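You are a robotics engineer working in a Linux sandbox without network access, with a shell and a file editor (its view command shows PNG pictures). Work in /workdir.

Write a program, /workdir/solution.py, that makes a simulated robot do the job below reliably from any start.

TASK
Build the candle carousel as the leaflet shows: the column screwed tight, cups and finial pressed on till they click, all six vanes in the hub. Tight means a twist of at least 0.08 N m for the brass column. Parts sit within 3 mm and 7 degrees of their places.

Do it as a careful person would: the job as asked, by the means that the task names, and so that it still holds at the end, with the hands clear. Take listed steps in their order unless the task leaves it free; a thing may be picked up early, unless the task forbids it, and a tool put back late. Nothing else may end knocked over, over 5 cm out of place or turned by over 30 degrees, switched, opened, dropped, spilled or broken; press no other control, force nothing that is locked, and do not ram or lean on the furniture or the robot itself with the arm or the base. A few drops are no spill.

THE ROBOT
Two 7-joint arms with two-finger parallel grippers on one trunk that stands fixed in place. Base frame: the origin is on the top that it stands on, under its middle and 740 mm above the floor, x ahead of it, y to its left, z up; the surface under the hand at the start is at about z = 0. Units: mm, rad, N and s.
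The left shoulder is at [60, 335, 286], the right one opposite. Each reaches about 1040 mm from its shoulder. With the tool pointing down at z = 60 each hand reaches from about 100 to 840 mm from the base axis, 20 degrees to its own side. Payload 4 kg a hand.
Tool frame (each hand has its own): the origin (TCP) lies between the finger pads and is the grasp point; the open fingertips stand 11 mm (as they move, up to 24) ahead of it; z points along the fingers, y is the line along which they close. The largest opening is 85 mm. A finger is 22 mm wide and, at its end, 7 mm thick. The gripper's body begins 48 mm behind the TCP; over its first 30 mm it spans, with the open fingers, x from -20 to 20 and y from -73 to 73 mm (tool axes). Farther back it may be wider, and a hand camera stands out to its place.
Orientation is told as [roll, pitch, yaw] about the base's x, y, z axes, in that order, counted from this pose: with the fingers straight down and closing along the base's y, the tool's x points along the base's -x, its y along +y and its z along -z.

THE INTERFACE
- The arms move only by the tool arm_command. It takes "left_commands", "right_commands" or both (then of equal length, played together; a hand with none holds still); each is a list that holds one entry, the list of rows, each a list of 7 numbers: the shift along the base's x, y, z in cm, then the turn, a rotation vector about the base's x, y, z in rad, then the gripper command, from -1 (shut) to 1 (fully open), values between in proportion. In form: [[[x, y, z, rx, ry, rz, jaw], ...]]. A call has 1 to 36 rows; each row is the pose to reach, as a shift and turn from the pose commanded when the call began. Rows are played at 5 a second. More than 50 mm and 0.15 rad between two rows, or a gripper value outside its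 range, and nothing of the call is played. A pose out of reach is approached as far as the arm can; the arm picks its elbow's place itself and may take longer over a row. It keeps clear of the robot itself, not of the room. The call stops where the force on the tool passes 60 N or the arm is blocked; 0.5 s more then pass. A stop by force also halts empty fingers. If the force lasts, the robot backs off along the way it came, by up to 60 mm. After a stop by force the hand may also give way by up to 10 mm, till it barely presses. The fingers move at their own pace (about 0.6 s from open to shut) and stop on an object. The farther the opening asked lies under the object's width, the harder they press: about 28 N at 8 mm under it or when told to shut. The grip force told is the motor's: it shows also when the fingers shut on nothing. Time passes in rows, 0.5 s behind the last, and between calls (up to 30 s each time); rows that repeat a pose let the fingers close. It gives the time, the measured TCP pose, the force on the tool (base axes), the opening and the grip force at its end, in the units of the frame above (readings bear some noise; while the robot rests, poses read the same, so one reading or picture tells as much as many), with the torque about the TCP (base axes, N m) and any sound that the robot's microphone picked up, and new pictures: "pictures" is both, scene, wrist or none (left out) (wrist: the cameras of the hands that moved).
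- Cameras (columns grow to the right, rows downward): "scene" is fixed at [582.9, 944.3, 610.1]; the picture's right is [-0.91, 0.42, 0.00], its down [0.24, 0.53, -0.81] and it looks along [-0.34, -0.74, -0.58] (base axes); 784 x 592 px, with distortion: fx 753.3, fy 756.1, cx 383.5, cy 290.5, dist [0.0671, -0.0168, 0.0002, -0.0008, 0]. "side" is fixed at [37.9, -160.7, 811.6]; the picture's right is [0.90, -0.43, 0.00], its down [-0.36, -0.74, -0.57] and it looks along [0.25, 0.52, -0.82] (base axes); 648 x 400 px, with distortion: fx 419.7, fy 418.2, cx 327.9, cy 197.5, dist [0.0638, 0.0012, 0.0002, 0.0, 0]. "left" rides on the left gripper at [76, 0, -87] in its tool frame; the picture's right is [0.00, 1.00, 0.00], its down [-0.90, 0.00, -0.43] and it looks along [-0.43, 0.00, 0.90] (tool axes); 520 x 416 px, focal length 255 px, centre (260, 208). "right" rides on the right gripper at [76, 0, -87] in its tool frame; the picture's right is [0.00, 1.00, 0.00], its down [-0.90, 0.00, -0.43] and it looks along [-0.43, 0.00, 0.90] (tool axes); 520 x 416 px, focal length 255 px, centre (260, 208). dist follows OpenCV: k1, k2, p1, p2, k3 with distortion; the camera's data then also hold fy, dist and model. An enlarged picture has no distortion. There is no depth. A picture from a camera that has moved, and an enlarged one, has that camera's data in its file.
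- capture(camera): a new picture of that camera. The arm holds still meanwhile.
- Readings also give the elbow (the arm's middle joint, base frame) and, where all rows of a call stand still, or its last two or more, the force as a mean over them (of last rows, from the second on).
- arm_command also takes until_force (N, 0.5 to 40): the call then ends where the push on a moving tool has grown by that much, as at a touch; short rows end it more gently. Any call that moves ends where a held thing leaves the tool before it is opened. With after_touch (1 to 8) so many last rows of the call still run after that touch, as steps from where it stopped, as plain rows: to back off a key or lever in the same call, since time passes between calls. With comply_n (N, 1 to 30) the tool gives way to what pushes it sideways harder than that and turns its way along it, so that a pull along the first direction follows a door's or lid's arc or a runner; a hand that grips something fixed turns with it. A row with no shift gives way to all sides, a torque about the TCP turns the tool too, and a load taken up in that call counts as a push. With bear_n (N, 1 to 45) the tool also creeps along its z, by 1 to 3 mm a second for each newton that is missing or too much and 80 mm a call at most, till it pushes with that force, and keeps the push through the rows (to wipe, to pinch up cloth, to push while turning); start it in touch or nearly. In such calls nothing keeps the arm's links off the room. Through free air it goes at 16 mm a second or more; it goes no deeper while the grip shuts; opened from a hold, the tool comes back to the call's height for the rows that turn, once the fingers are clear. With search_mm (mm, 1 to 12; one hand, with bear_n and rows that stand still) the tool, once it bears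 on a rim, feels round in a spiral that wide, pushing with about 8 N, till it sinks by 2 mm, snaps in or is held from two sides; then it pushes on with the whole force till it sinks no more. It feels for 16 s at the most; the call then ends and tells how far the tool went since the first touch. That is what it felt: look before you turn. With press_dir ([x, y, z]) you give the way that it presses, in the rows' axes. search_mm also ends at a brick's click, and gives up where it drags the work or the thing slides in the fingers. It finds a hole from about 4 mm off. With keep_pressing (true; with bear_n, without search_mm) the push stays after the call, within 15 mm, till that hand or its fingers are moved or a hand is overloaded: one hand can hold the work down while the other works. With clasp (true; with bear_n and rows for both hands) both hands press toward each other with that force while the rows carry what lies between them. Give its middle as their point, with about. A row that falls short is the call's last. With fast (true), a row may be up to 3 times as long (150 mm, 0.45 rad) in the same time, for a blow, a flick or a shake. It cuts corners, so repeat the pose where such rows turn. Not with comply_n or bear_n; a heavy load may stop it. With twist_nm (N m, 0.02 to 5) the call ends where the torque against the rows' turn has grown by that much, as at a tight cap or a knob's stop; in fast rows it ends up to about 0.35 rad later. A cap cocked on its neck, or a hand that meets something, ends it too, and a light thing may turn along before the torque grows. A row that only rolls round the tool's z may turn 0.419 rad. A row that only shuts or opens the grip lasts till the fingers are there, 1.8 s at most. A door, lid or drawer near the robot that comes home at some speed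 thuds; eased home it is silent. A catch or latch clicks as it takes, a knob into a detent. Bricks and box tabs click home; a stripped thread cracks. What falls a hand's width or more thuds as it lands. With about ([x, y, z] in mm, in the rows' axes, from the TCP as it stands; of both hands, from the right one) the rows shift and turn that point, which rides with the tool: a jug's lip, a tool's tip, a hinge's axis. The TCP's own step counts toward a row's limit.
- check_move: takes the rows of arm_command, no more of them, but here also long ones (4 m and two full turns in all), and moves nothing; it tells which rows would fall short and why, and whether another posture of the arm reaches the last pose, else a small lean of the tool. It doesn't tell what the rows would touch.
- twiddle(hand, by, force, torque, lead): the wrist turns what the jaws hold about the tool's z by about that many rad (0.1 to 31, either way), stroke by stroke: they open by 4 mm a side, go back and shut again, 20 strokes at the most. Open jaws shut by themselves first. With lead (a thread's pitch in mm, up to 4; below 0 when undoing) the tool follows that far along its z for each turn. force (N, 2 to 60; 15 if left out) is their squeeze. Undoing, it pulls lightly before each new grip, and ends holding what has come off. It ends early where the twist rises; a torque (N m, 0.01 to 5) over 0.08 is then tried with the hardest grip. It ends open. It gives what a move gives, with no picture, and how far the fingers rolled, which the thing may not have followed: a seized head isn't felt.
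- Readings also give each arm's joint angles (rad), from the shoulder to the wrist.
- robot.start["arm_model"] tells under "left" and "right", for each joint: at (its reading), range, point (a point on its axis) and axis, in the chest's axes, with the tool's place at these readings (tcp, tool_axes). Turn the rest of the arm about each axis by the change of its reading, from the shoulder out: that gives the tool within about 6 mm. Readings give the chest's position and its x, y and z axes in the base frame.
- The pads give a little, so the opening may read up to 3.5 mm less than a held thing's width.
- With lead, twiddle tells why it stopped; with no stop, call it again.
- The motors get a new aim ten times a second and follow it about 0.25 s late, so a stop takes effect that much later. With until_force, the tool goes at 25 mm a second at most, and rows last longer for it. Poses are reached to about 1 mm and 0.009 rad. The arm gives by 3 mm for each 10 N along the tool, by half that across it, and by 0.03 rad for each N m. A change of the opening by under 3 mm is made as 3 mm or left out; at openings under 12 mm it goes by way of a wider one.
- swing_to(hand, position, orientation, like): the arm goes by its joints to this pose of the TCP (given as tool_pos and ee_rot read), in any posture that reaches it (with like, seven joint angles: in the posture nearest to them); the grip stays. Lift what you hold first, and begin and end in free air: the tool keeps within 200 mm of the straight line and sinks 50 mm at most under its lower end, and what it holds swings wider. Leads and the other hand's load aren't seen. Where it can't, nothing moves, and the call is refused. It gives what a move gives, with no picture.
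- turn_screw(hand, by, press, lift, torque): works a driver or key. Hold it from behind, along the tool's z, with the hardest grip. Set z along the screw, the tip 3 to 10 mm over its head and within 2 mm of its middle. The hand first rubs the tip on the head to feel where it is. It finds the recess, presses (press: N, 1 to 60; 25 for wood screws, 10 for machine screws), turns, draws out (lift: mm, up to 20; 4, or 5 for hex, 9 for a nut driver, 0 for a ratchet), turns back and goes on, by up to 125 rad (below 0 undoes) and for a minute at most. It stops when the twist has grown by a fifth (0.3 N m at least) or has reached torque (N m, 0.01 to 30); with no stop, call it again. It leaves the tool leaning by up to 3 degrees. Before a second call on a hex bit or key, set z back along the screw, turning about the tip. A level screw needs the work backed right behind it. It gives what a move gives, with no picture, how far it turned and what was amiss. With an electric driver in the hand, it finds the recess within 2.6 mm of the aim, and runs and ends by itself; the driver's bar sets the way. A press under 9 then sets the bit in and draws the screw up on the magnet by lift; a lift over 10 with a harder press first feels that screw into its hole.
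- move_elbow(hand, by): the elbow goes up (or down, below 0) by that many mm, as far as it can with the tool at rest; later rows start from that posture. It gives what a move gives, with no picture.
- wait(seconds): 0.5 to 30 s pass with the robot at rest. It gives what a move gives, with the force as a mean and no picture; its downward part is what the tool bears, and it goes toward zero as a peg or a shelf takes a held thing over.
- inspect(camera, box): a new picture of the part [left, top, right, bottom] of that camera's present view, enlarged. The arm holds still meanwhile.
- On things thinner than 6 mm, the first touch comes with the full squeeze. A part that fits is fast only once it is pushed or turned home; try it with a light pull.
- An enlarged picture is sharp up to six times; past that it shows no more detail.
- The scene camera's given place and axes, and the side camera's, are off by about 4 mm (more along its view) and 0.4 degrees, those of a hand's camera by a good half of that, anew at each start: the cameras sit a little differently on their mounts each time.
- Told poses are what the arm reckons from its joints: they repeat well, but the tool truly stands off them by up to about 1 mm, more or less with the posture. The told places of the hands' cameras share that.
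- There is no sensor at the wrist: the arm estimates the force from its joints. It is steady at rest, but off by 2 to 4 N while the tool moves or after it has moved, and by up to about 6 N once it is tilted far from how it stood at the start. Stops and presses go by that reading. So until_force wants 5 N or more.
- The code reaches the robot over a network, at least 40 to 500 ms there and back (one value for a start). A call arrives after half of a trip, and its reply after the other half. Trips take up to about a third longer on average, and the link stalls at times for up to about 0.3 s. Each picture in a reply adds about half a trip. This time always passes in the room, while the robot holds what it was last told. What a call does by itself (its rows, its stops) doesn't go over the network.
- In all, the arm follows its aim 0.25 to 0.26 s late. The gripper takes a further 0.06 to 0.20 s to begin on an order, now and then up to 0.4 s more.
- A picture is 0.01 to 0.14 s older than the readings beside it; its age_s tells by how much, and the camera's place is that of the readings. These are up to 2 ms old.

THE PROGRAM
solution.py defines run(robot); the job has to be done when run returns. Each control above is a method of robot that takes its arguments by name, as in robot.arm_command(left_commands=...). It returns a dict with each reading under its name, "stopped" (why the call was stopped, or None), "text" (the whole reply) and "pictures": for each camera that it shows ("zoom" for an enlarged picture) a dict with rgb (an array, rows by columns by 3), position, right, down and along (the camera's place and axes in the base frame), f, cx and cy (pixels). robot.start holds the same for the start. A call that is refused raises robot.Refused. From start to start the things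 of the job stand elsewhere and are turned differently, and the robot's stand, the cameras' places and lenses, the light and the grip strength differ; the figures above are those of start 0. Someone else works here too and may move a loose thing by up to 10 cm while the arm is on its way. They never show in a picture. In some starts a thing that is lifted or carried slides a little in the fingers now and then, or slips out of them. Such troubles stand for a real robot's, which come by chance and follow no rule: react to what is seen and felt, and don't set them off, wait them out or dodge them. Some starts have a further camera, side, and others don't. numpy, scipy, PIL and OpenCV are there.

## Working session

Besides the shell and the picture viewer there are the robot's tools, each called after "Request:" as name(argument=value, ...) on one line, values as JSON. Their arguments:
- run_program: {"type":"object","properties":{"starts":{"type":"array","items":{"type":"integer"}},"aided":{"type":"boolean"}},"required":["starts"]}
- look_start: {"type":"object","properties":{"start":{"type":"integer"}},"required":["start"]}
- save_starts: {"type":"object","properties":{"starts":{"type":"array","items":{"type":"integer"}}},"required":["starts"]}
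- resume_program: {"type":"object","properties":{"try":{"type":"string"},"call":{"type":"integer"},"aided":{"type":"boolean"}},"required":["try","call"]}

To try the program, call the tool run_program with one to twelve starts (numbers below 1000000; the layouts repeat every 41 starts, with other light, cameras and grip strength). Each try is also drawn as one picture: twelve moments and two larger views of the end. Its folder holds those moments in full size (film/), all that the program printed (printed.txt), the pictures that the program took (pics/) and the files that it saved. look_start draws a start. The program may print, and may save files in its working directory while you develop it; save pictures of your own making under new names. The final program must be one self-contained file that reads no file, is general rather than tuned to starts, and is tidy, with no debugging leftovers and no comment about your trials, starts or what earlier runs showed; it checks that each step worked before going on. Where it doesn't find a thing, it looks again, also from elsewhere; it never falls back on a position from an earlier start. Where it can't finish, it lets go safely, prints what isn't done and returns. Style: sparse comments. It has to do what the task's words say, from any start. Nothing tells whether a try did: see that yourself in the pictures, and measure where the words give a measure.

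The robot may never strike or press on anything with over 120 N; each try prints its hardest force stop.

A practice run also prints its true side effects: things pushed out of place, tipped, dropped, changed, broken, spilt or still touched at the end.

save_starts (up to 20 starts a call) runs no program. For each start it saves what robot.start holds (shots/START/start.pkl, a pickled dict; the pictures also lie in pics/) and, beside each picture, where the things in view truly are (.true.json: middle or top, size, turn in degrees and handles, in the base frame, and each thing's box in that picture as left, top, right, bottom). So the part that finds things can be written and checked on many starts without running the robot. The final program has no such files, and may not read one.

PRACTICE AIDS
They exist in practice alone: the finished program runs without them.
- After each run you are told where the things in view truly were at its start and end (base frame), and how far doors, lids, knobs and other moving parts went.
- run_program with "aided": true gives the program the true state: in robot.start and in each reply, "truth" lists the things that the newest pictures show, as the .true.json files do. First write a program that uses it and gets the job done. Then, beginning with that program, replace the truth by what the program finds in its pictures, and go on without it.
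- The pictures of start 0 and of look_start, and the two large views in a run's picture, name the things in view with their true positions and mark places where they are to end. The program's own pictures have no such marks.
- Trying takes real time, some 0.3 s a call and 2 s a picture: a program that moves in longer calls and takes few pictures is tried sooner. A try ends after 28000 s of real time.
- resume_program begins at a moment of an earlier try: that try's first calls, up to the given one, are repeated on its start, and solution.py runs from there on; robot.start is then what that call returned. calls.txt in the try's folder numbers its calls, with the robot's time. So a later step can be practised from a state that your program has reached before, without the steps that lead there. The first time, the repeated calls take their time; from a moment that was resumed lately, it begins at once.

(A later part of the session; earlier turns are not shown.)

```bash
cd /workdir && sed -n 1,380p src/e_job.py
```

```text
# ---------------------------------------------------------------- taking parts up and setting them down

# where the pads meet a part, how far ahead of the TCP that is, the part's width there, and across what on a vane
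Grip = namedtuple('Grip', 'contact depth width across', defaults=[None])
GRIPS = {COLUMN: Grip((0, 0, 98), 12, 14), CUP: Grip((0, 0, 23.6), 10, 28), CANDLE: Grip((0, 0, 40), 11, 13),
         HUB: Grip((0, 0, 13), 12, 56), FINIAL: Grip((0, 0, 9), 18, 20), VANE: Grip((7.5, 0, 25), 18.7, 4)}
BY_COLUMN = Grip((0, 0, 118), 12, 14)

FALLEN_GRIPS = {COLUMN: [Grip((0, 0, z), 12, 14) for z in (50, 35, 70, 90)],
                CUP: [GRIPS[CUP], Grip((0, 0, 7), 18, 22)], CANDLE: [Grip((0, 0, z), 12, 13) for z in (30, 45, 10)],
                HUB: [GRIPS[HUB]], FINIAL: [Grip((0, 0, 10), 18, 20)],
                VANE: [Grip((0, 0, 3.5), 17.5, 11, (1, 0, 0)), Grip((35, 0, 24.5), 14, 15, (0, 0, 1)),
                       Grip((35, 0, 24.5), 19, 15, (0, 0, 1)), Grip((62, 0, 25.2), 19, 2, (0, -.5, .866)),
                       Grip((17, 0, 24.5), 18, 15, (0, 0, 1)), Grip((12, 0, 24.5), 19, 4, (0, 1, 0))]}
# from how far off upright a part still tips onto its foot
TIPPING = {BASE: 3 * DEG, COLUMN: 3 * DEG, CUP: 15 * DEG, CANDLE: 3 * DEG, HUB: 55 * DEG, FINIAL: 15 * DEG}

Plan = namedtuple('Plan', 'score arm grasp choice goal')
Take = namedtuple('Take', 'arm grip tool load lean room')
SPINS = np.arange(36) * 10 * DEG
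LEANS = np.array([0, -10, 10, -20, 20, -30, 30]) * DEG


def grasp(grip, spin, lean):
    """The tool's pose in the frame of the part."""
    return tool_pose(grip.contact, spin, lean) @ shift(z=-grip.depth)


def closings(grip, part):
    """The yaws and slopes of the lines along which the fingers may close on a fallen part."""
    if grip.across is None:
        return [(bearing(part.pose[:3, 2]) + spin, 0) for spin in SPINS[::3 if abs(part.pose[2, 2]) > .98 else 18]]
    lines = [(bearing(line) - np.pi / 2, np.arcsin(line[2])) for line in np.outer((1, -1), part.pose[:3, :3] @ grip.across)]
    return [(yaw, 0) for yaw, slope in lines if abs(slope) < .35] + [line for line in lines if .1 < abs(line[1]) < .8]


def low_grasp(grip, part, yaw, slope, lean):
    """The tool's pose at a lying part, with the pads' low corners just above what it lies on."""
    contact, tip = apply(part.pose, grip.contact), pad_tip(grip.width)
    height = (contact[2] - part.bottom() - 1.2 - abs(np.sin(slope)) * (grip.width / 2 + 13)) / np.cos(slope)
    sin, cos = abs(np.sin(lean)) + 1e-6, np.cos(lean)
    deep = min(tip - grip.depth, height / (sin + cos))
    aside = max(0, 11 - (height - deep * cos) / sin)
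    if deep > .5:
        hold = tool_pose((0, 0, 0), 0, lean) @ shift(np.sign(lean) * aside, 0, deep - tip)
        return shift(*contact) @ turn(z=yaw) @ turn(x=slope) @ hold


def lowered(load, opening, yaw, lean):
    """The tool's pose at which its load or its fingers come down on the table, the load over the origin."""
    tool = tool_pose((0, 0, 0), yaw, lean)
    part = Thing(load.shape, tool @ load.pose)
    return shift(*-part.middle[:2], -min(part.bottom(), Thing(hand(round(opening)), tool).bottom() - 1.5)) @ tool


def second_grasps(vane, opening):
    """The usual grasps that a hand which holds the vane leaves free, with their leans and the gaps."""
    giving = Thing(hand(round(opening + 9)), np.eye(4))
    for spin, lean in product((0, np.pi), LEANS[:5]):
        relative = grasp(GRIPS[VANE], spin, lean)
        gap = min(giving.gap(Thing(hand(18), vane.pose @ relative @ shift(z=-back)).skin()) for back in (0, 20))
        if gap > 1.5:
            yield relative, lean, gap


def effort(take):
    """What speaks against that way to take up a fallen part."""
    rank = FALLEN_GRIPS[take.load.shape].index(take.grip)
    return rank + 3 * slant(take.tool) ** 2 + take.arm.strain(take.tool) - min(take.room, 5)


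def righting_lean(load):
    """The lean of the hand at which its load stands upright."""
    return np.arctan2(load.pose[0, 2], -load.pose[2, 2])


def put_leans(load):
    """The leans of the hand that stand its load up and that lay it flat; None for one that is too much."""
    need = righting_lean(load)
    stand = np.sign(need) * min(abs(need), max(45 * DEG, abs(need) - TIPPING[load.shape]))
    flat = wrap(need + np.pi / 2, np.pi)
    return [lean if abs(lean) < 56 * DEG else None for lean in (stand, flat)]


def alike(shape):
    """The turns about its axis that leave a part as it is."""
    return np.arange(0, 2 * np.pi - .01, shape.period or SPINS[1])


def nearest_alike(shape, seat, pose):
    spin = bearing((inv(seat) @ pose)[:3, 0])
    return seat @ turn(z=spin - (wrap(spin, shape.period) if shape.period else 0))


class Handler(Bench):
    def plans(self, part, grip, goals, hosts=()):
        """Arms, grasps of the part and its poses at a goal; little lean and much room come first."""
        here, there = self.room(but=part.family()), self.room(but=[*hosts, *part.family()])
        spins = (18, 0) if part.shape is VANE else range(36)
        twists = [0] if part is self.base else np.round(alike(part.shape) / SPINS[1]).astype(int)
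        usual, pool = self.right if part.shape is VANE else self.left, []
        for lean, arm in product(LEANS, self.arms):
            tools = {s: part.pose @ grasp(grip, SPINS[s], lean) for s in spins}
            takes = {s: arm.mark(tool, grip.width + 16, here) for s, tool in tools.items() if slant(tool) < 45 * DEG}
            for choice, goal in enumerate(goals):
                put = lru_cache(None)(lambda s: arm.mark(goal @ grasp(grip, SPINS[s], lean), grip.width + 8, there))
                pairs = [(sorted([takes[s], put((s + k) % 36)]), s, k) for s in takes if takes[s] > 0 for k in twists]
                pairs = [(low + .1 * high, s, k) for (low, high), s, k in pairs if low > 0]
                if pairs:
                    room, spin, twist = max(pairs)
                    score = room - 8 * abs(lean) - .5 * choice - 3 * (arm is not usual)
                    pool.append(Plan(score, arm, grasp(grip, SPINS[spin], lean), choice, goal @ turn(z=SPINS[twist])))
            pool.sort(key=lambda plan: plan.score)
            while arm is self.arms[-1] and pool and (pool[-1].score > 1 or lean == LEANS[-1]):
                yield pool.pop()

    def plan(self, part, grip, goals, hosts=()):
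        """The best plan whose two ends the arm can get to, or None."""
        tried = {}

        def open_way(arm, pose, tool):
            key = arm, tool.tobytes()
            if key not in tried and len(tried) < 14:
                tried[key] = self.gets_to(arm, Thing(part.shape, pose), tool, grip.width + 8)
            return tried.get(key)

        return next((plan for plan in self.plans(part, grip, goals, hosts)
                     if all(open_way(plan.arm, pose, pose @ plan.grasp) for pose in (part.pose, plan.goal))), None)

    def gets_to(self, arm, part, tool, opening):
        return self.route(arm, backed(tool, part), opening, [tool]) is not None

    def reach_for(self, arm, part, relative, opening):
        """Brings the open fingers round the part."""
        self.travel(arm, backed(part.pose @ relative, part), opening)
        before = part.pose
        self.check(arm, part)
        self.close_in(arm, part, nearest_alike(part.shape, part.pose, before) @ relative)

    def close_in(self, arm, part, tool):
        arm.settle(backed(tool, part))
        if arm.feel(tool, 10):
            arm.move(backed(tool, part))
            raise Mishap(f'something is in the way to the {part.shape.name}', part.middle)
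        arm.settle(tool)

    def seize(self, arm, part, width):
        opening = arm.asked
        arm.grip(0)
        if not (1 if part.shape is VANE else width - 4.5) < arm.opening < width + 3:
            arm.grip(opening)
            arm.move(backed(arm.pose, part))
            raise Mishap(f'the fingers did not get the {part.shape.name}', part.middle)
        arm.hold(part)

    def pick(self, arm, part, relative, grip, slack=16):
        self.reach_for(arm, part, relative, grip.width + slack)
        if Thing(fingers(round(grip.width)), arm.pose).bottom() < 2.5:
            arm.feel(shift(z=-3.5) @ arm.pose, 5, .7)
            arm.move(shift(z=.8 + pad_tip(grip.width) - pad_tip(arm.opening)) @ arm.pose)
        self.loose.remove(part)
        self.seize(arm, part, grip.width)
        arm.move(shift(z=4 if part is self.base else 20) @ arm.pose, step=10)

    def let_go(self, arm):
        """Opens the fingers and draws them back from what they held."""
        part = arm.held()[0]
        arm.grip(min(arm.opening + 9, 85))
        arm.move(backed(arm.pose, part), step=15)
        return part

    def set_down(self, arm, tool, height):
        self.travel(arm, shift(z=height) @ tool)
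        arm.feel(shift(z=-.3) @ tool, 8, 1.5)
        return self.let_go(arm)

    def takes(self, part):
        """The ways to take up a fallen part."""
        clearance, skin = self.room(but=[part]), part.skin()
        for grip, lean in product(FALLEN_GRIPS[part.shape], np.arange(-45, 53, 7.5) * DEG):
            for yaw, slope in closings(grip, part):
                tool = low_grasp(grip, part, yaw, slope, lean)
                if tool is None or slant(tool) > 54 * DEG:
                    continue
                load = Thing(part.shape, inv(tool) @ part.pose)
                if grip.width < 5:
                    # Shutting the fingers turns a broad face flat against them.
                    pivot, normal = apply(load.pose, grip.contact), load.pose[:3, :3] @ grip.across
                    square = between(normal, np.array([0, np.sign(normal[1]), 0]))
                    load.pose = shift(*pivot) @ turn(*square) @ shift(*-pivot) @ load.pose
                if (Thing(hand(round(grip.width + 12)), tool).gap(skin) < 0
                        or hand(round(grip.width + 3)).gap(load.skin()).min() < 0):
                    continue
                for arm in self.arms:
                    room = arm.mark(tool, grip.width + 12, clearance)
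                    if room > -1:
                        yield Take(arm, grip, tool, load, lean, room)

    def take_up(self, part, take):
        self.pick(take.arm, part, inv(part.pose) @ take.tool, take.grip, 12)
        take.arm.load = take.load

    def free_spot(self, arm, load, opening, lean, near, wanted=lambda part: True):
        """A pose of the hand, at that lean, that sets its load on a clear stretch of the table; or None."""
        clearance, tried = self.room(), 0
        spots = np.array(list(product(range(0, 700, 35), repeat=2)))
        spots = spots[(spots @ self.ground[:, :2].T + self.ground[:, 2]).max(1) < 0]
        for spot, yaw in product(sorted(spots, key=lambda spot: norm(spot - near[:2])), SPINS[::3]):
            tool = shift(*spot) @ lowered(load, opening, yaw, lean)
            part = Thing(load.shape, tool @ load.pose)
            if arm.reaches(tool, 130 * DEG) and clearance(part) > 20 and arm.mark(tool, opening + 9, clearance) > 9:
                tried += 1
                if tried % 5 == 1 and wanted(part) and self.gets_to(arm, part, tool, opening + 9):
                    return tool
                if tried > 150:
                    break

    def put_aside(self, arm):
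        leans = [] if arm.load.shape is VANE else [lean for lean in put_leans(arm.load) if lean is not None]
        for lean in *leans, 0:
            tool = self.free_spot(arm, arm.load, arm.opening, lean, self.base.middle + (130, 200, 0))
            if tool is not None:
                self.hint = self.set_down(arm, tool, 15).middle
                return
        raise Mishap(f'there is no free spot for the {arm.load.shape.name}')

    def relay(self, part, goals, hosts):
        """Stands a round part up, else lays it flat, else only moves it, to where a hand can go on with it."""
        def handy(put):
            if tilt(put.pose) > TIPPING[part.shape] + 8 * DEG:
                stages = 1 if abs(put.pose[2, 2]) < .35 else 2
                return any(lean is not None for take in self.takes(put) for lean in put_leans(take.load)[:stages])
            put = Thing(part.shape, shift(*put.pose[:2, 3]))
            return any(plan.score > -2 for plan in self.plans(put, GRIPS[part.shape], goals, hosts))

        options, barred, patience = [], [], 12
        for take in self.takes(part):
            for stage, lean in enumerate([*put_leans(take.load), take.lean]):
                if lean is not None:
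                    topple = abs(righting_lean(take.load) - lean) * (stage == 0)
                    drop = Thing(part.shape, lowered(take.load, take.grip.width, 0, lean) @ take.load.pose).bottom()
                    cost = 100 * stage + 6 * topple + .6 * drop + 3 * lean ** 2 + effort(take)
                    options.append((cost, take, lean))
        for _, take, lean in sorted(options, key=lambda option: option[0]):
            if any(take is other for other in barred) or not patience:
                continue
            if not self.gets_to(take.arm, part, take.tool, take.grip.width + 12):
                barred.append(take)
                continue
            patience -= 1
            spot = self.free_spot(take.arm, take.load, take.grip.width, lean, part.middle, handy)
            if spot is not None:
                self.take_up(part, take)
                self.hint = self.set_down(take.arm, spot, 15).middle
                return True

    def pushes(self, part):
        """Arms, and poses between which their shut fingertips push the part toward free room."""
        clearance, skin = self.room(but=[part]), part.skin()
        middle, options = self.base.middle + (0, 100, 0), []
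        for way in ring(1, 0, 16):
            rooms = [clearance(Thing(part.shape, shift(*far * way) @ part.pose)) for far in (0, 10, 25, 45)]
            if min(rooms) > min(rooms[0], 2) - 1.5:
                merit = rooms[-1] + 4 * way @ unit(middle - part.middle)
                options += [(merit - 4 * abs(side) + self.chance.uniform(0, 8), way, side) for side in (0, -.7, .7)]
        for _, way, side in sorted(options, key=lambda option: -option[0]):
            across = np.cross(UP, way)
            aim = part.middle + across * side * abs((skin - part.middle) @ across).max()
            for level, spin, lean in product((1.5, 21.5), SPINS[::9], LEANS[[0, 3, 4]]):
                tool = tool_pose(aim, bearing(way) + spin, lean)
                tool = shift(z=level - Thing(hand(0), tool).bottom()) @ tool
                line = [shift(*-back * way) @ tool for back in range(90, -10, -3)]
                free = list(takewhile(lambda pose: Thing(hand(0), pose).gap(skin) > 3, line))
                for arm in self.arms if 0 < len(free) < len(line) else ():
                    stroke = [shift(*far * way) @ free[-1] for far in (0, 15, 30, 45)]
                    if all(arm.mark(pose, 0, clearance, 0) > -.5 for pose in stroke):
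                        yield arm, stroke[0], stroke[-1]

    def shove(self, part):
        for arm, first, last in islice(self.pushes(part), 20):
            if self.route(arm, shift(z=45) @ first, 0, [first, last]):
                self.travel(arm, shift(z=45) @ first, 0)
                if not arm.feel(first, 7, 3):
                    arm.feel(last, 9, 3)
                arm.move(shift(z=45) @ arm.pose, step=10)
                self.loose.remove(part)
                self.hint = part.middle + (last - first)[:3, 3]
                return True

    # ------------------------------------------------------------ from hand to hand

    def rescue(self, vane):
        """Takes up a fallen vane, if it can be so that the other hand gets at its stem; tells with which arm."""
        def cost(take):
            handy = any(second_grasps(take.load, take.grip.width))
            return 20 * (not handy) + 6 * abs(np.arccos(-take.load.pose[2, 2]) - 1.6) + effort(take)

        for take in sorted(self.takes(vane), key=cost)[:40]:
            if self.gets_to(take.arm, vane, take.tool, take.grip.width + 12):
                self.take_up(vane, take)
                return take.arm

    def meetings(self, giver, goals, hosts):
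        """Poses for the hand with the vane, each with the other hand's grasp and the goal that it then reaches."""
        taker, options = self.other(giver), []
        clearance, there = self.room(), self.room(but=hosts)
        for relative, lean, gap in second_grasps(giver.load, giver.opening):
            second = giver.load.pose @ relative
            choices = [k for k, goal in enumerate(goals) if taker.mark(goal @ relative, 12, there) > 0]
            if not choices:
                continue
            level = turn(*between(unit(UP + second[:3, 2]), -UP))
            for x, y, z, yaw in product((250, 320, 390), (80, 160, 240), (220, 290, 360), SPINS[::2]):
                tool = shift(x, y, z) @ turn(z=yaw) @ level
                if giver.reaches(tool) and taker.reaches(tool @ second):
                    cost = giver.strain(tool) + taker.strain(tool @ second) + z / 200 + abs(lean) - min(gap, 6) / 3
                    options.append((cost, tool, relative, choices[0]))
        for _, tool, relative, choice in sorted(options, key=lambda option: option[0]):
            vane = giver.held(tool)[0]
            if (clearance(vane) > 15 and giver.mark(tool, 24, clearance, 60) > 9
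                    and taker.mark(vane.pose @ relative, 20, clearance, 60) > 9):
                yield tool, relative, choice

    def meet(self, giver, goals, hosts):
        """Brings the hands together; tells the other hand's grasp and the goal chosen."""
        taker = self.other(giver)
        for tool, relative, choice in islice(self.meetings(giver, goals, hosts), 0, 60, 4):
            if self.route(giver, tool, giver.opening):
                self.travel(giver, tool)
                vane = giver.held()[0]
                if self.gets_to(taker, vane, vane.pose @ relative, 18):
                    self.travel(taker, backed(vane.pose @ relative, vane), 18)
                    return relative, choice
        raise Mishap('the hands could not meet')

    def measure_between(self, giver, taker):
        """Finds with both cameras how the vane lies in the giving hand."""
        held, pads = giver.held()[0], giver.pose @ shift(z=19)
        own, facing = pictures = [arm.look(held.corners(), 20) for arm in (giver, taker)]
        own.cover.pop()
        facing.cover += own.cover
        starts = [pads @ shift(x) @ turn(a, b) @ inv(pads) @ held.pose
                  for x, a, b in product((0, -5, 5), (0, -.17, .17), (0, -.17, .17, -.35, .35))]
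        fits = [refine(pictures, Thing(VANE, pose), (), (2, 2, 2, .1, .1, .1), reaches=(3, 2, 1.4, 1)) for pose in starts]
        vane = max(fits, key=lambda fit: agreement(own, fit) + agreement(facing, fit))
        pose, agrees = measure(facing, vane, (), (3, 3, 0, 0, 0, 0), (2, 2, .5, .02, .02, .02), facing.axes)
        if agrees < .4:
            raise Mishap('the vane lies askew in the fingers')
        giver.load.pose = inv(giver.pose) @ pose

    def hand_over(self, giver, goals, hosts):
        """Passes the vane to the other hand, which takes it as the hub needs it; tells the goal chosen."""
        taker = self.other(giver)
        giver.staying = True
        try:
            for _ in range(3):
                self.park(taker)
                relative, choice = self.meet(giver, goals, hosts)
                self.measure_between(giver, taker)
                vane = giver.held()[0]
                free = any(np.allclose(relative, other) for other, _, _ in second_grasps(giver.load, giver.opening))
                if free and norm(taker.wrist(backed(vane.pose @ relative, vane)) - taker.wrist(taker.pose)) < 45:
                    self.close_in(taker, vane, vane.pose @ relative)
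                    self.seize(taker, vane, 5)
                    self.let_go(giver)
                    return choice
        finally:
            giver.staying = False
        raise Mishap('the hands could not pass the vane on')


# ---------------------------------------------------------------- the job

# what takes a part, where, how deep, and where the part waits while the camera lines it up
Fit = namedtuple('Fit', 'host seats entry lookout')
LEAFLET = {COLUMN: Fit(BASE, [shift(z=24)], 6, (0, 0, 25)),
           CUP: Fit(BASE, [socket @ shift(z=1) for socket in SOCKETS], 4, (0, 0, 45)),
           CANDLE: Fit(CUP, [shift(z=8)], 16, (0, 0, 35)),
```

```bash
cd /workdir && sed -n 381,720p src/e_job.py
```

```text
           HUB: Fit(COLUMN, [shift(z=119.5)], 21.5, (28, 0, 14)),
           FINIAL: Fit(HUB, [shift(z=28)], 7, (0, 0, 30)),
           VANE: Fit(HUB, SLOTS, 17, (0, 32, 25))}

TURNING_HAND = Shape('hand', None, [lathe((25, 24), (42, -20), (72, -60)), lathe((100, -80), (100, -175), (55, -330))])


class Job(Handler):
    def __init__(self, robot):
        super().__init__(robot)
        self.robot, self.fast, self.target = robot, [], None

    def build(self):
        failures = 0
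        for _ in range(70):
            try:
                if not self.advance():
                    break
                failures = 0
            except (Mishap, self.robot.Refused) as trouble:
                print(trouble)
                near = getattr(trouble, 'near', None)
                self.hint = self.hint if near is None else near
                failures += 3 if 'not in sight' in str(trouble) else 1
                if failures > 7:
                    break
        self.withdraw()
        undone = list(self.left_to_do())
        print('not done: ' + ', '.join(undone) if undone else 'the carousel is built')

    def advance(self):
        """Takes the leaflet's next step; False when there is none."""
        if self.ground is None:
            self.survey()
        for arm in self.arms:
            if arm.load and (not self.target or arm.misses > 2):
                self.target = None
                self.put_aside(arm)
        if self.hint is not None:
            self.search([BASE], chain(self.views_of(self.hint), self.rounds(*self.arms)))
            if self.base in self.loose and any(part.shape is VANE for part in self.base.family()):
                self.look_over()
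            self.search(COUNTS, chain(self.views_of(self.hint), self.rounds(*self.arms)))
            self.hint = None
        if self.base not in self.loose:
            raise Mishap('the base is not in sight', self.base.middle)
        for shape in LEAFLET:
            if self.slack(shape):
                (self.tighten if shape is COLUMN else self.press)(self.slack(shape)[0])
                return True
            if self.free_seats(shape):
                self.install(shape)
                return True
        self.look_over()
        return self.hint is not None

    def withdraw(self):
        for arm in self.arms:
            try:
                if arm.load:
                    self.put_aside(arm)
                self.park(arm)
            except (Mishap, self.robot.Refused) as trouble:
                print(trouble)

    def free_seats(self, shape):
        fit = LEAFLET[shape]
        return [(host, seat) for host in self.base.family() if host.shape is fit.host for seat in fit.seats
                if all(norm((host.pose @ seat - part.pose)[:3, 3]) > 9 for part in host.fitted)]

    def slack(self, shape):
        return [part for part in self.base.family()
                if part.shape is shape and shape in (COLUMN, CUP, FINIAL) and part not in self.fast]

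    def left_to_do(self):
        for shape in LEAFLET:
            short = COUNTS[shape] - sum(part.shape is shape for part in self.base.family())
            if short:
                yield f'{short} x {shape.name} not fitted'
            if self.slack(shape):
                yield f'{shape.name} not made fast'

    def adopt(self, thing, eye):
        axis = [(0, 0, 24.5), (30, 0, 24.5)] if thing.shape is VANE else [(0, 0, 0), (0, 0, 25)]
        for host, seat in self.free_seats(thing.shape):
            goal = nearest_alike(thing.shape, host.pose @ seat, thing.pose)
            if abs(apply(goal, axis) - apply(thing.pose, axis)).max() < 3:
                host.fitted.append(Thing(thing.shape, goal))
                return
        super().adopt(thing, eye)

    def look_over(self):
        """Finds how the hub has turned, and whether the parts that only stand in their seats are still there."""
        for arm, pose in islice(self.views_of(self.base.middle), 1):
            self.travel(arm, pose, 85)
            picture = arm.look(apply(self.base.pose, lathe((80, 0), (100, 180))))
            self.check(arm, self.base, picture)
            hub, wood = next(part for part in self.base.family() if part.shape is HUB), picture.colour('wood')

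            def matches(angle):
                change = hub.pose @ turn(z=angle) @ inv(hub.pose)
                vanes = [Thing(VANE, change @ part.pose) for part in hub.fitted if part.shape is VANE]
                return wood[picture.silhouette(vanes) > 0].mean() - .03 * abs(angle)

            hub.move_to(hub.pose @ turn(z=max(np.arange(-180, 180, 2) * DEG, key=matches)))
            for part in [part for part in self.base.family() if part.shape in RACKED]:
                others = self.screens(part)
                if picture.shows(part.skin(), others).mean() > .4 and fill(picture, part, others) < .15:
                    self.hint = self.unseat(part)

    def unseat(self, part):
        next(host for host in self.base.family() if part in host.fitted).fitted.remove(part)
        return part.middle

    # ------------------------------------------------------------ fitting

    def install(self, shape):
        arm = next((arm for arm in self.arms if arm.load), None) or self.fetch(shape)
        if arm:
            host, seat = self.target
            arm.misses += 1
            self.insert(arm, host, seat)
            part = self.let_go(arm)
            host.fitted.append(part)
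            self.verify(arm, part, host.pose @ seat)

    def fetch(self, shape):
        """Takes up a loose part of that kind and chooses its seat; None if the part first had to be turned."""
        self.target = None
        if shape in (CUP, CANDLE, HUB) and self.margin(self.base.pose) < 0:
            self.shift_base()
        seats = self.free_seats(shape)
        host, seat = seats[0]
        parts = sorted((part for part in self.loose if part.shape is shape), key=lambda part: apart(part.pose, host.pose))
        if not parts:
            raise Mishap(f'a {shape.name} is not in sight', self.base.middle)
        if shape is VANE:
            # The hemmed-in vanes go first, while they have the choice of slots; the hub is kept in balance.
            parts.sort(key=lambda part: min(apart(part.pose, post.pose) for post in self.fixtures))
            weight = sum(part.middle - host.middle for part in host.fitted)
            seats.sort(key=lambda pair: np.round((host.pose @ pair[1])[:2, 0] @ weight[:2] / 20))
        elif shape is HUB:
            away = bearing(host.pose[:3, 3] - self.right.shoulder)
            seats = [(host, seat @ turn(z=away + 30 * DEG - bearing(host.pose[:3, 0])))]
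        else:
            seats = seats[:1]
        goals = [host.pose @ seat for host, seat in seats]
        for part in parts:
            plan = self.plan(part, GRIPS[shape], goals, [host])
            if plan:
                self.pick(plan.arm, part, plan.grasp, GRIPS[shape])
                self.target = seats[plan.choice]
                return plan.arm
        for part in sorted(parts, key=lambda part: -tilt(part.pose)):
            if shape is VANE and (giver := self.rescue(part)):
                self.target = seats[self.hand_over(giver, goals, [host])]
                return self.other(giver)
            if shape is not VANE and self.relay(part, goals, [host]):
                return None
        if not any(map(self.shove, parts)):
            raise Mishap(f'no hand can take the {shape.name}')

    def lookout(self, arm, host, seat):
        """A pose near the seat from which the camera sees both it and the held part."""
        shape, clearance = arm.load.shape, self.room(but=[host])
        fit, options = LEAFLET[shape], []
        for twist, side in product(alike(shape), (1, -1) if fit.lookout[1] else (1,)):
            tool = host.pose @ seat @ turn(z=twist) @ inv(arm.load.pose)
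            offset = apply(turn(z=lean_and_yaw(tool)[1]), np.multiply(fit.lookout, (1, side, 1))) + fit.entry * UP
            pose = shift(*offset) @ tool
            room = min(arm.mark(p, arm.opening + 9, clearance, 0, 0) for p in (tool, pose))
            awkward = .5 * abs(arm.roll(pose) - arm.roll(arm.pose)) + 2 * (not arm.reaches(shift(z=30) @ pose))
            options.append((room - awkward * (room > 3), pose))
        score, pose = max(options, key=lambda option: option[0])
        if score < -1.5:
            raise Mishap(f'the hand has no room at the {host.shape.name}')
        return pose

    def insert(self, arm, host, seat):
        shape = arm.load.shape
        entry = LEAFLET[shape].entry
        self.travel(arm, self.lookout(arm, host, seat))
        self.check(arm, self.base)
        picture = arm.look(np.vstack([arm.held()[0].corners(), apply(host.pose @ seat, ring(15, entry))]), 12)
        self.measure_load(arm, picture)
        if host is not self.base:
            self.check(arm, host, picture)
        goal = nearest_alike(shape, host.pose @ seat, arm.held()[0].pose)
        tool, over = (goal @ shift(z=height) @ inv(arm.load.pose) for height in (-.3, entry + 3))
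        high = shift(z=max(8, arm.pose[2, 3] - over[2, 3])) @ over
        arm.move(high, step=15)
        if not arm.feel(over, 10):
            for offset in [(0, 0, 0), *ring(1.6, 0, 6)][:7 if arm.misses > 1 else 1]:
                arm.settle(shift(*offset) @ over)
                if self.sink(arm, shift(*offset) @ tool, entry):
                    return
                arm.move(shift(*offset) @ over, step=10)
        arm.move(high, step=10)
        raise Mishap(f'the {shape.name} did not go in')

    def sink(self, arm, tool, entry):
        """Lowers the held part into its seat, and wiggles it if it sticks on the way."""
        arm.feel(tool, 8, 1.5)
        short = arm.pose[2, 3] - tool[2, 3]
        if 2 < short < entry / 2:
            arm.play([shift(*point, -k / 5) @ arm.pose for k, point in enumerate(np.tile(ring(1, 0, 6)[:, :2], (3, 1)))],
                     until_force=7)
            return arm.pose[2, 3] - tool[2, 3] < 3.5
        return short < min(2.5, entry / 2)

    def measure_load(self, arm, picture):
        """Finds how the part lies in the fingers, where it may have slid."""
        part, axes = arm.held()[0], arm.pose[:3, :3]
        picture.cover.pop()
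        fits = [(*measure(picture, part, (), (1, 1, 0, 0, 0, 0), (.5, .5, .5, .01, .01, .02), axes), 0)]
        for x, z, odds in (1, 0, .07), (0, 1, .07), (1, 1, .14):
            spread, sigma = (11 * x, 0, 14 * z, 0, .35, 0), (.5 + 2.5 * x, .5, .5 + 2.5 * z, .01, .2, .02)
            fits.append((*measure(picture, part, (), spread, sigma, axes), odds))
        pose, agrees, _ = max(fits, key=lambda fit: fit[1] - fit[2])
        if agrees < .36:
            raise Mishap(f'the {part.shape.name} lies askew in the fingers')
        arm.load.pose = inv(arm.pose) @ pose
        picture.cover += arm.held()

    def verify(self, arm, part, seat):
        picture = arm.look(part.corners())
        sag = 1.5 if part.shape is VANE else .3
        seen = self.confirm(picture, part, .4, spread=(2, 2, 0, 0, 0, 0), sigma=(1, 1, sag, .03, .03, .03))
        if not seen or norm((seat - part.pose)[:3, 3]) > 3.5:
            raise Mishap(f'the {part.shape.name} is not in its seat', self.unseat(part))
        if part.shape is not VANE:
            part.move_to(nearest_alike(part.shape, seat, part.pose))

    # ------------------------------------------------------------ making fast

    def stance(self, part, grip, arms, leans, opening):
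        """An arm and its pose, relative to the part, to work on a fitted part."""
        clearance = self.room(but=[part, self.base])
        for lean, arm in product(leans, sorted(arms, key=self.parked)):
            tools = [part.pose @ grasp(grip, spin, lean) for spin in SPINS]
            marks = np.array([arm.mark(tool, opening, clearance, 30) for tool in tools])
            turning = np.array([abs(arm.roll(tool) - arm.roll(arm.pose)) for tool in tools])
            if marks.max() > 0:
                return arm, grasp(grip, SPINS[np.argmax(marks - turning * (marks > 3) / 2)], lean)
        raise Mishap(f'no hand can get at the {part.shape.name}')

    def press(self, part):
        opening = 14 if part.shape is CUP else 0
        on_top = Grip((0, 0, part.shape.high[2]), pad_tip(opening), 0)
        arm, relative = self.stance(part, on_top, self.arms, LEANS[:5], opening)
        self.travel(arm, shift(z=14) @ part.pose @ relative, opening)
        over = shift(z=2) @ part.pose @ relative
        arm.settle(over)
        arm.sounds = ''
        for force in (19, 25, 31, 37):
            arm.play([arm.pose] * 6, bear_n=force, press_dir=[0, 0, -1])
            if 'snap' in arm.sounds or 'click' in arm.sounds:
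                self.fast.append(part)
                part.move_to(part.pose @ shift(z=-1))
                break
        arm.move(shift(z=20) @ over)
        if part not in self.fast:
            raise Mishap(f'the {part.shape.name} did not click', self.unseat(part))

    def tighten(self, column):
        arm, relative = self.stance(column, GRIPS[COLUMN], [self.left], [0], 30)
        self.steady_base()
        try:
            self.reach_for(arm, column, relative, 30)
            for _ in range(4):
                reply = arm.note(self.robot.twiddle(hand=arm.side, by=31, lead=1, torque=.13))
                if reply['stopped']:
                    break
            if 'twist' in (reply['stopped'] or ''):
                column.move_to(self.base.pose @ shift(z=20))
                self.fast.append(column)
            arm.grip(30)
            arm.move(shift(z=70) @ arm.pose)
        finally:
            self.right.staying = False
            self.right.move(shift(z=25) @ self.right.pose, step=8)
            self.right.move(self.right.pose @ shift(z=-60), step=20)
        for arm in self.arms:
            self.park(arm)
        if column not in self.fast:
            raise Mishap('the column is not tight')

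    def steady_base(self):
        """The right hand bears on the base, leaning out from where the left one will turn."""
        arm, centre = self.right, self.base.pose[:3, 3]
        clearance = self.room(but=[self.base], extra=[Thing(TURNING_HAND, tool_pose(centre + 130 * UP, 0))])
        options = []
        for aside, lean, roll in product(range(-40, 41, 5), (32, 40, 46), (-35, 0, 35)):
            spot = centre + apply(turn(z=bearing(centre - arm.shoulder) + aside * DEG), (-62, 0, 24))
            tool = grasp(Grip(spot, pad_tip(0), 0), bearing(spot - arm.shoulder), -lean * DEG) @ turn(z=roll * DEG)
            if all(norm(spot - (self.base.pose @ socket)[:3, 3]) > 28 for socket in SOCKETS):
                room = arm.mark(tool, 0, clearance, 70)
                options.append((room - (abs(aside) + lean + abs(roll) / 2) / 50 * (room > 3), tool))
        score, tool = max(options, key=lambda option: option[0])
        if score < 0:
            raise Mishap('the right hand has no room at the base')
        self.travel(arm, tool @ shift(z=-70), 0)
        arm.move(shift(z=5) @ tool, step=20)
        arm.feel(shift(z=-4) @ tool, 6, 1)
        arm.play([arm.pose] * 8, bear_n=15, keep_pressing=True, press_dir=[0, 0, -1])
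        arm.staying = True

    # ------------------------------------------------------------ the base's place

    def margin(self, pose):
        """By how much the left hand reaches all sockets and the right one all slots."""
        reach = [self.left.slack(apply(pose @ socket, (0, 0, 34))) for socket in SOCKETS]
        return min(*reach, self.right.slack(apply(pose, (0, 0, 225))) - 26)

    def shift_base(self):
        base, clearance = self.base, self.room(self.base.family())
        places = [shift(x, y) @ turn(z=bearing(base.pose[:3, 0]) + spin * DEG)
                  for x, y, spin in product(range(280, 440, 8), range(200, 330, 8), range(-60, 60, 10))]

        def merit(pose):
            reach = self.margin(pose)
            room = clearance(Thing(BASE, pose)) - 5 if reach > -30 else 0
            return min(reach, room, 8) - apart(pose, base.pose) / 100

        goal = max(places, key=merit)
        if merit(goal) < self.margin(base.pose) + 4:
            return
        plan = self.plan(base, BY_COLUMN, [goal])
        if plan:
            self.pick(plan.arm, base, plan.grasp, BY_COLUMN)
            base.move_to(on_table(self.set_down(plan.arm, plan.goal @ inv(plan.arm.load.pose), 4).pose))
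            self.loose.append(base)
            self.check(plan.arm, base)


def run(robot):
    Job(robot).build()
```

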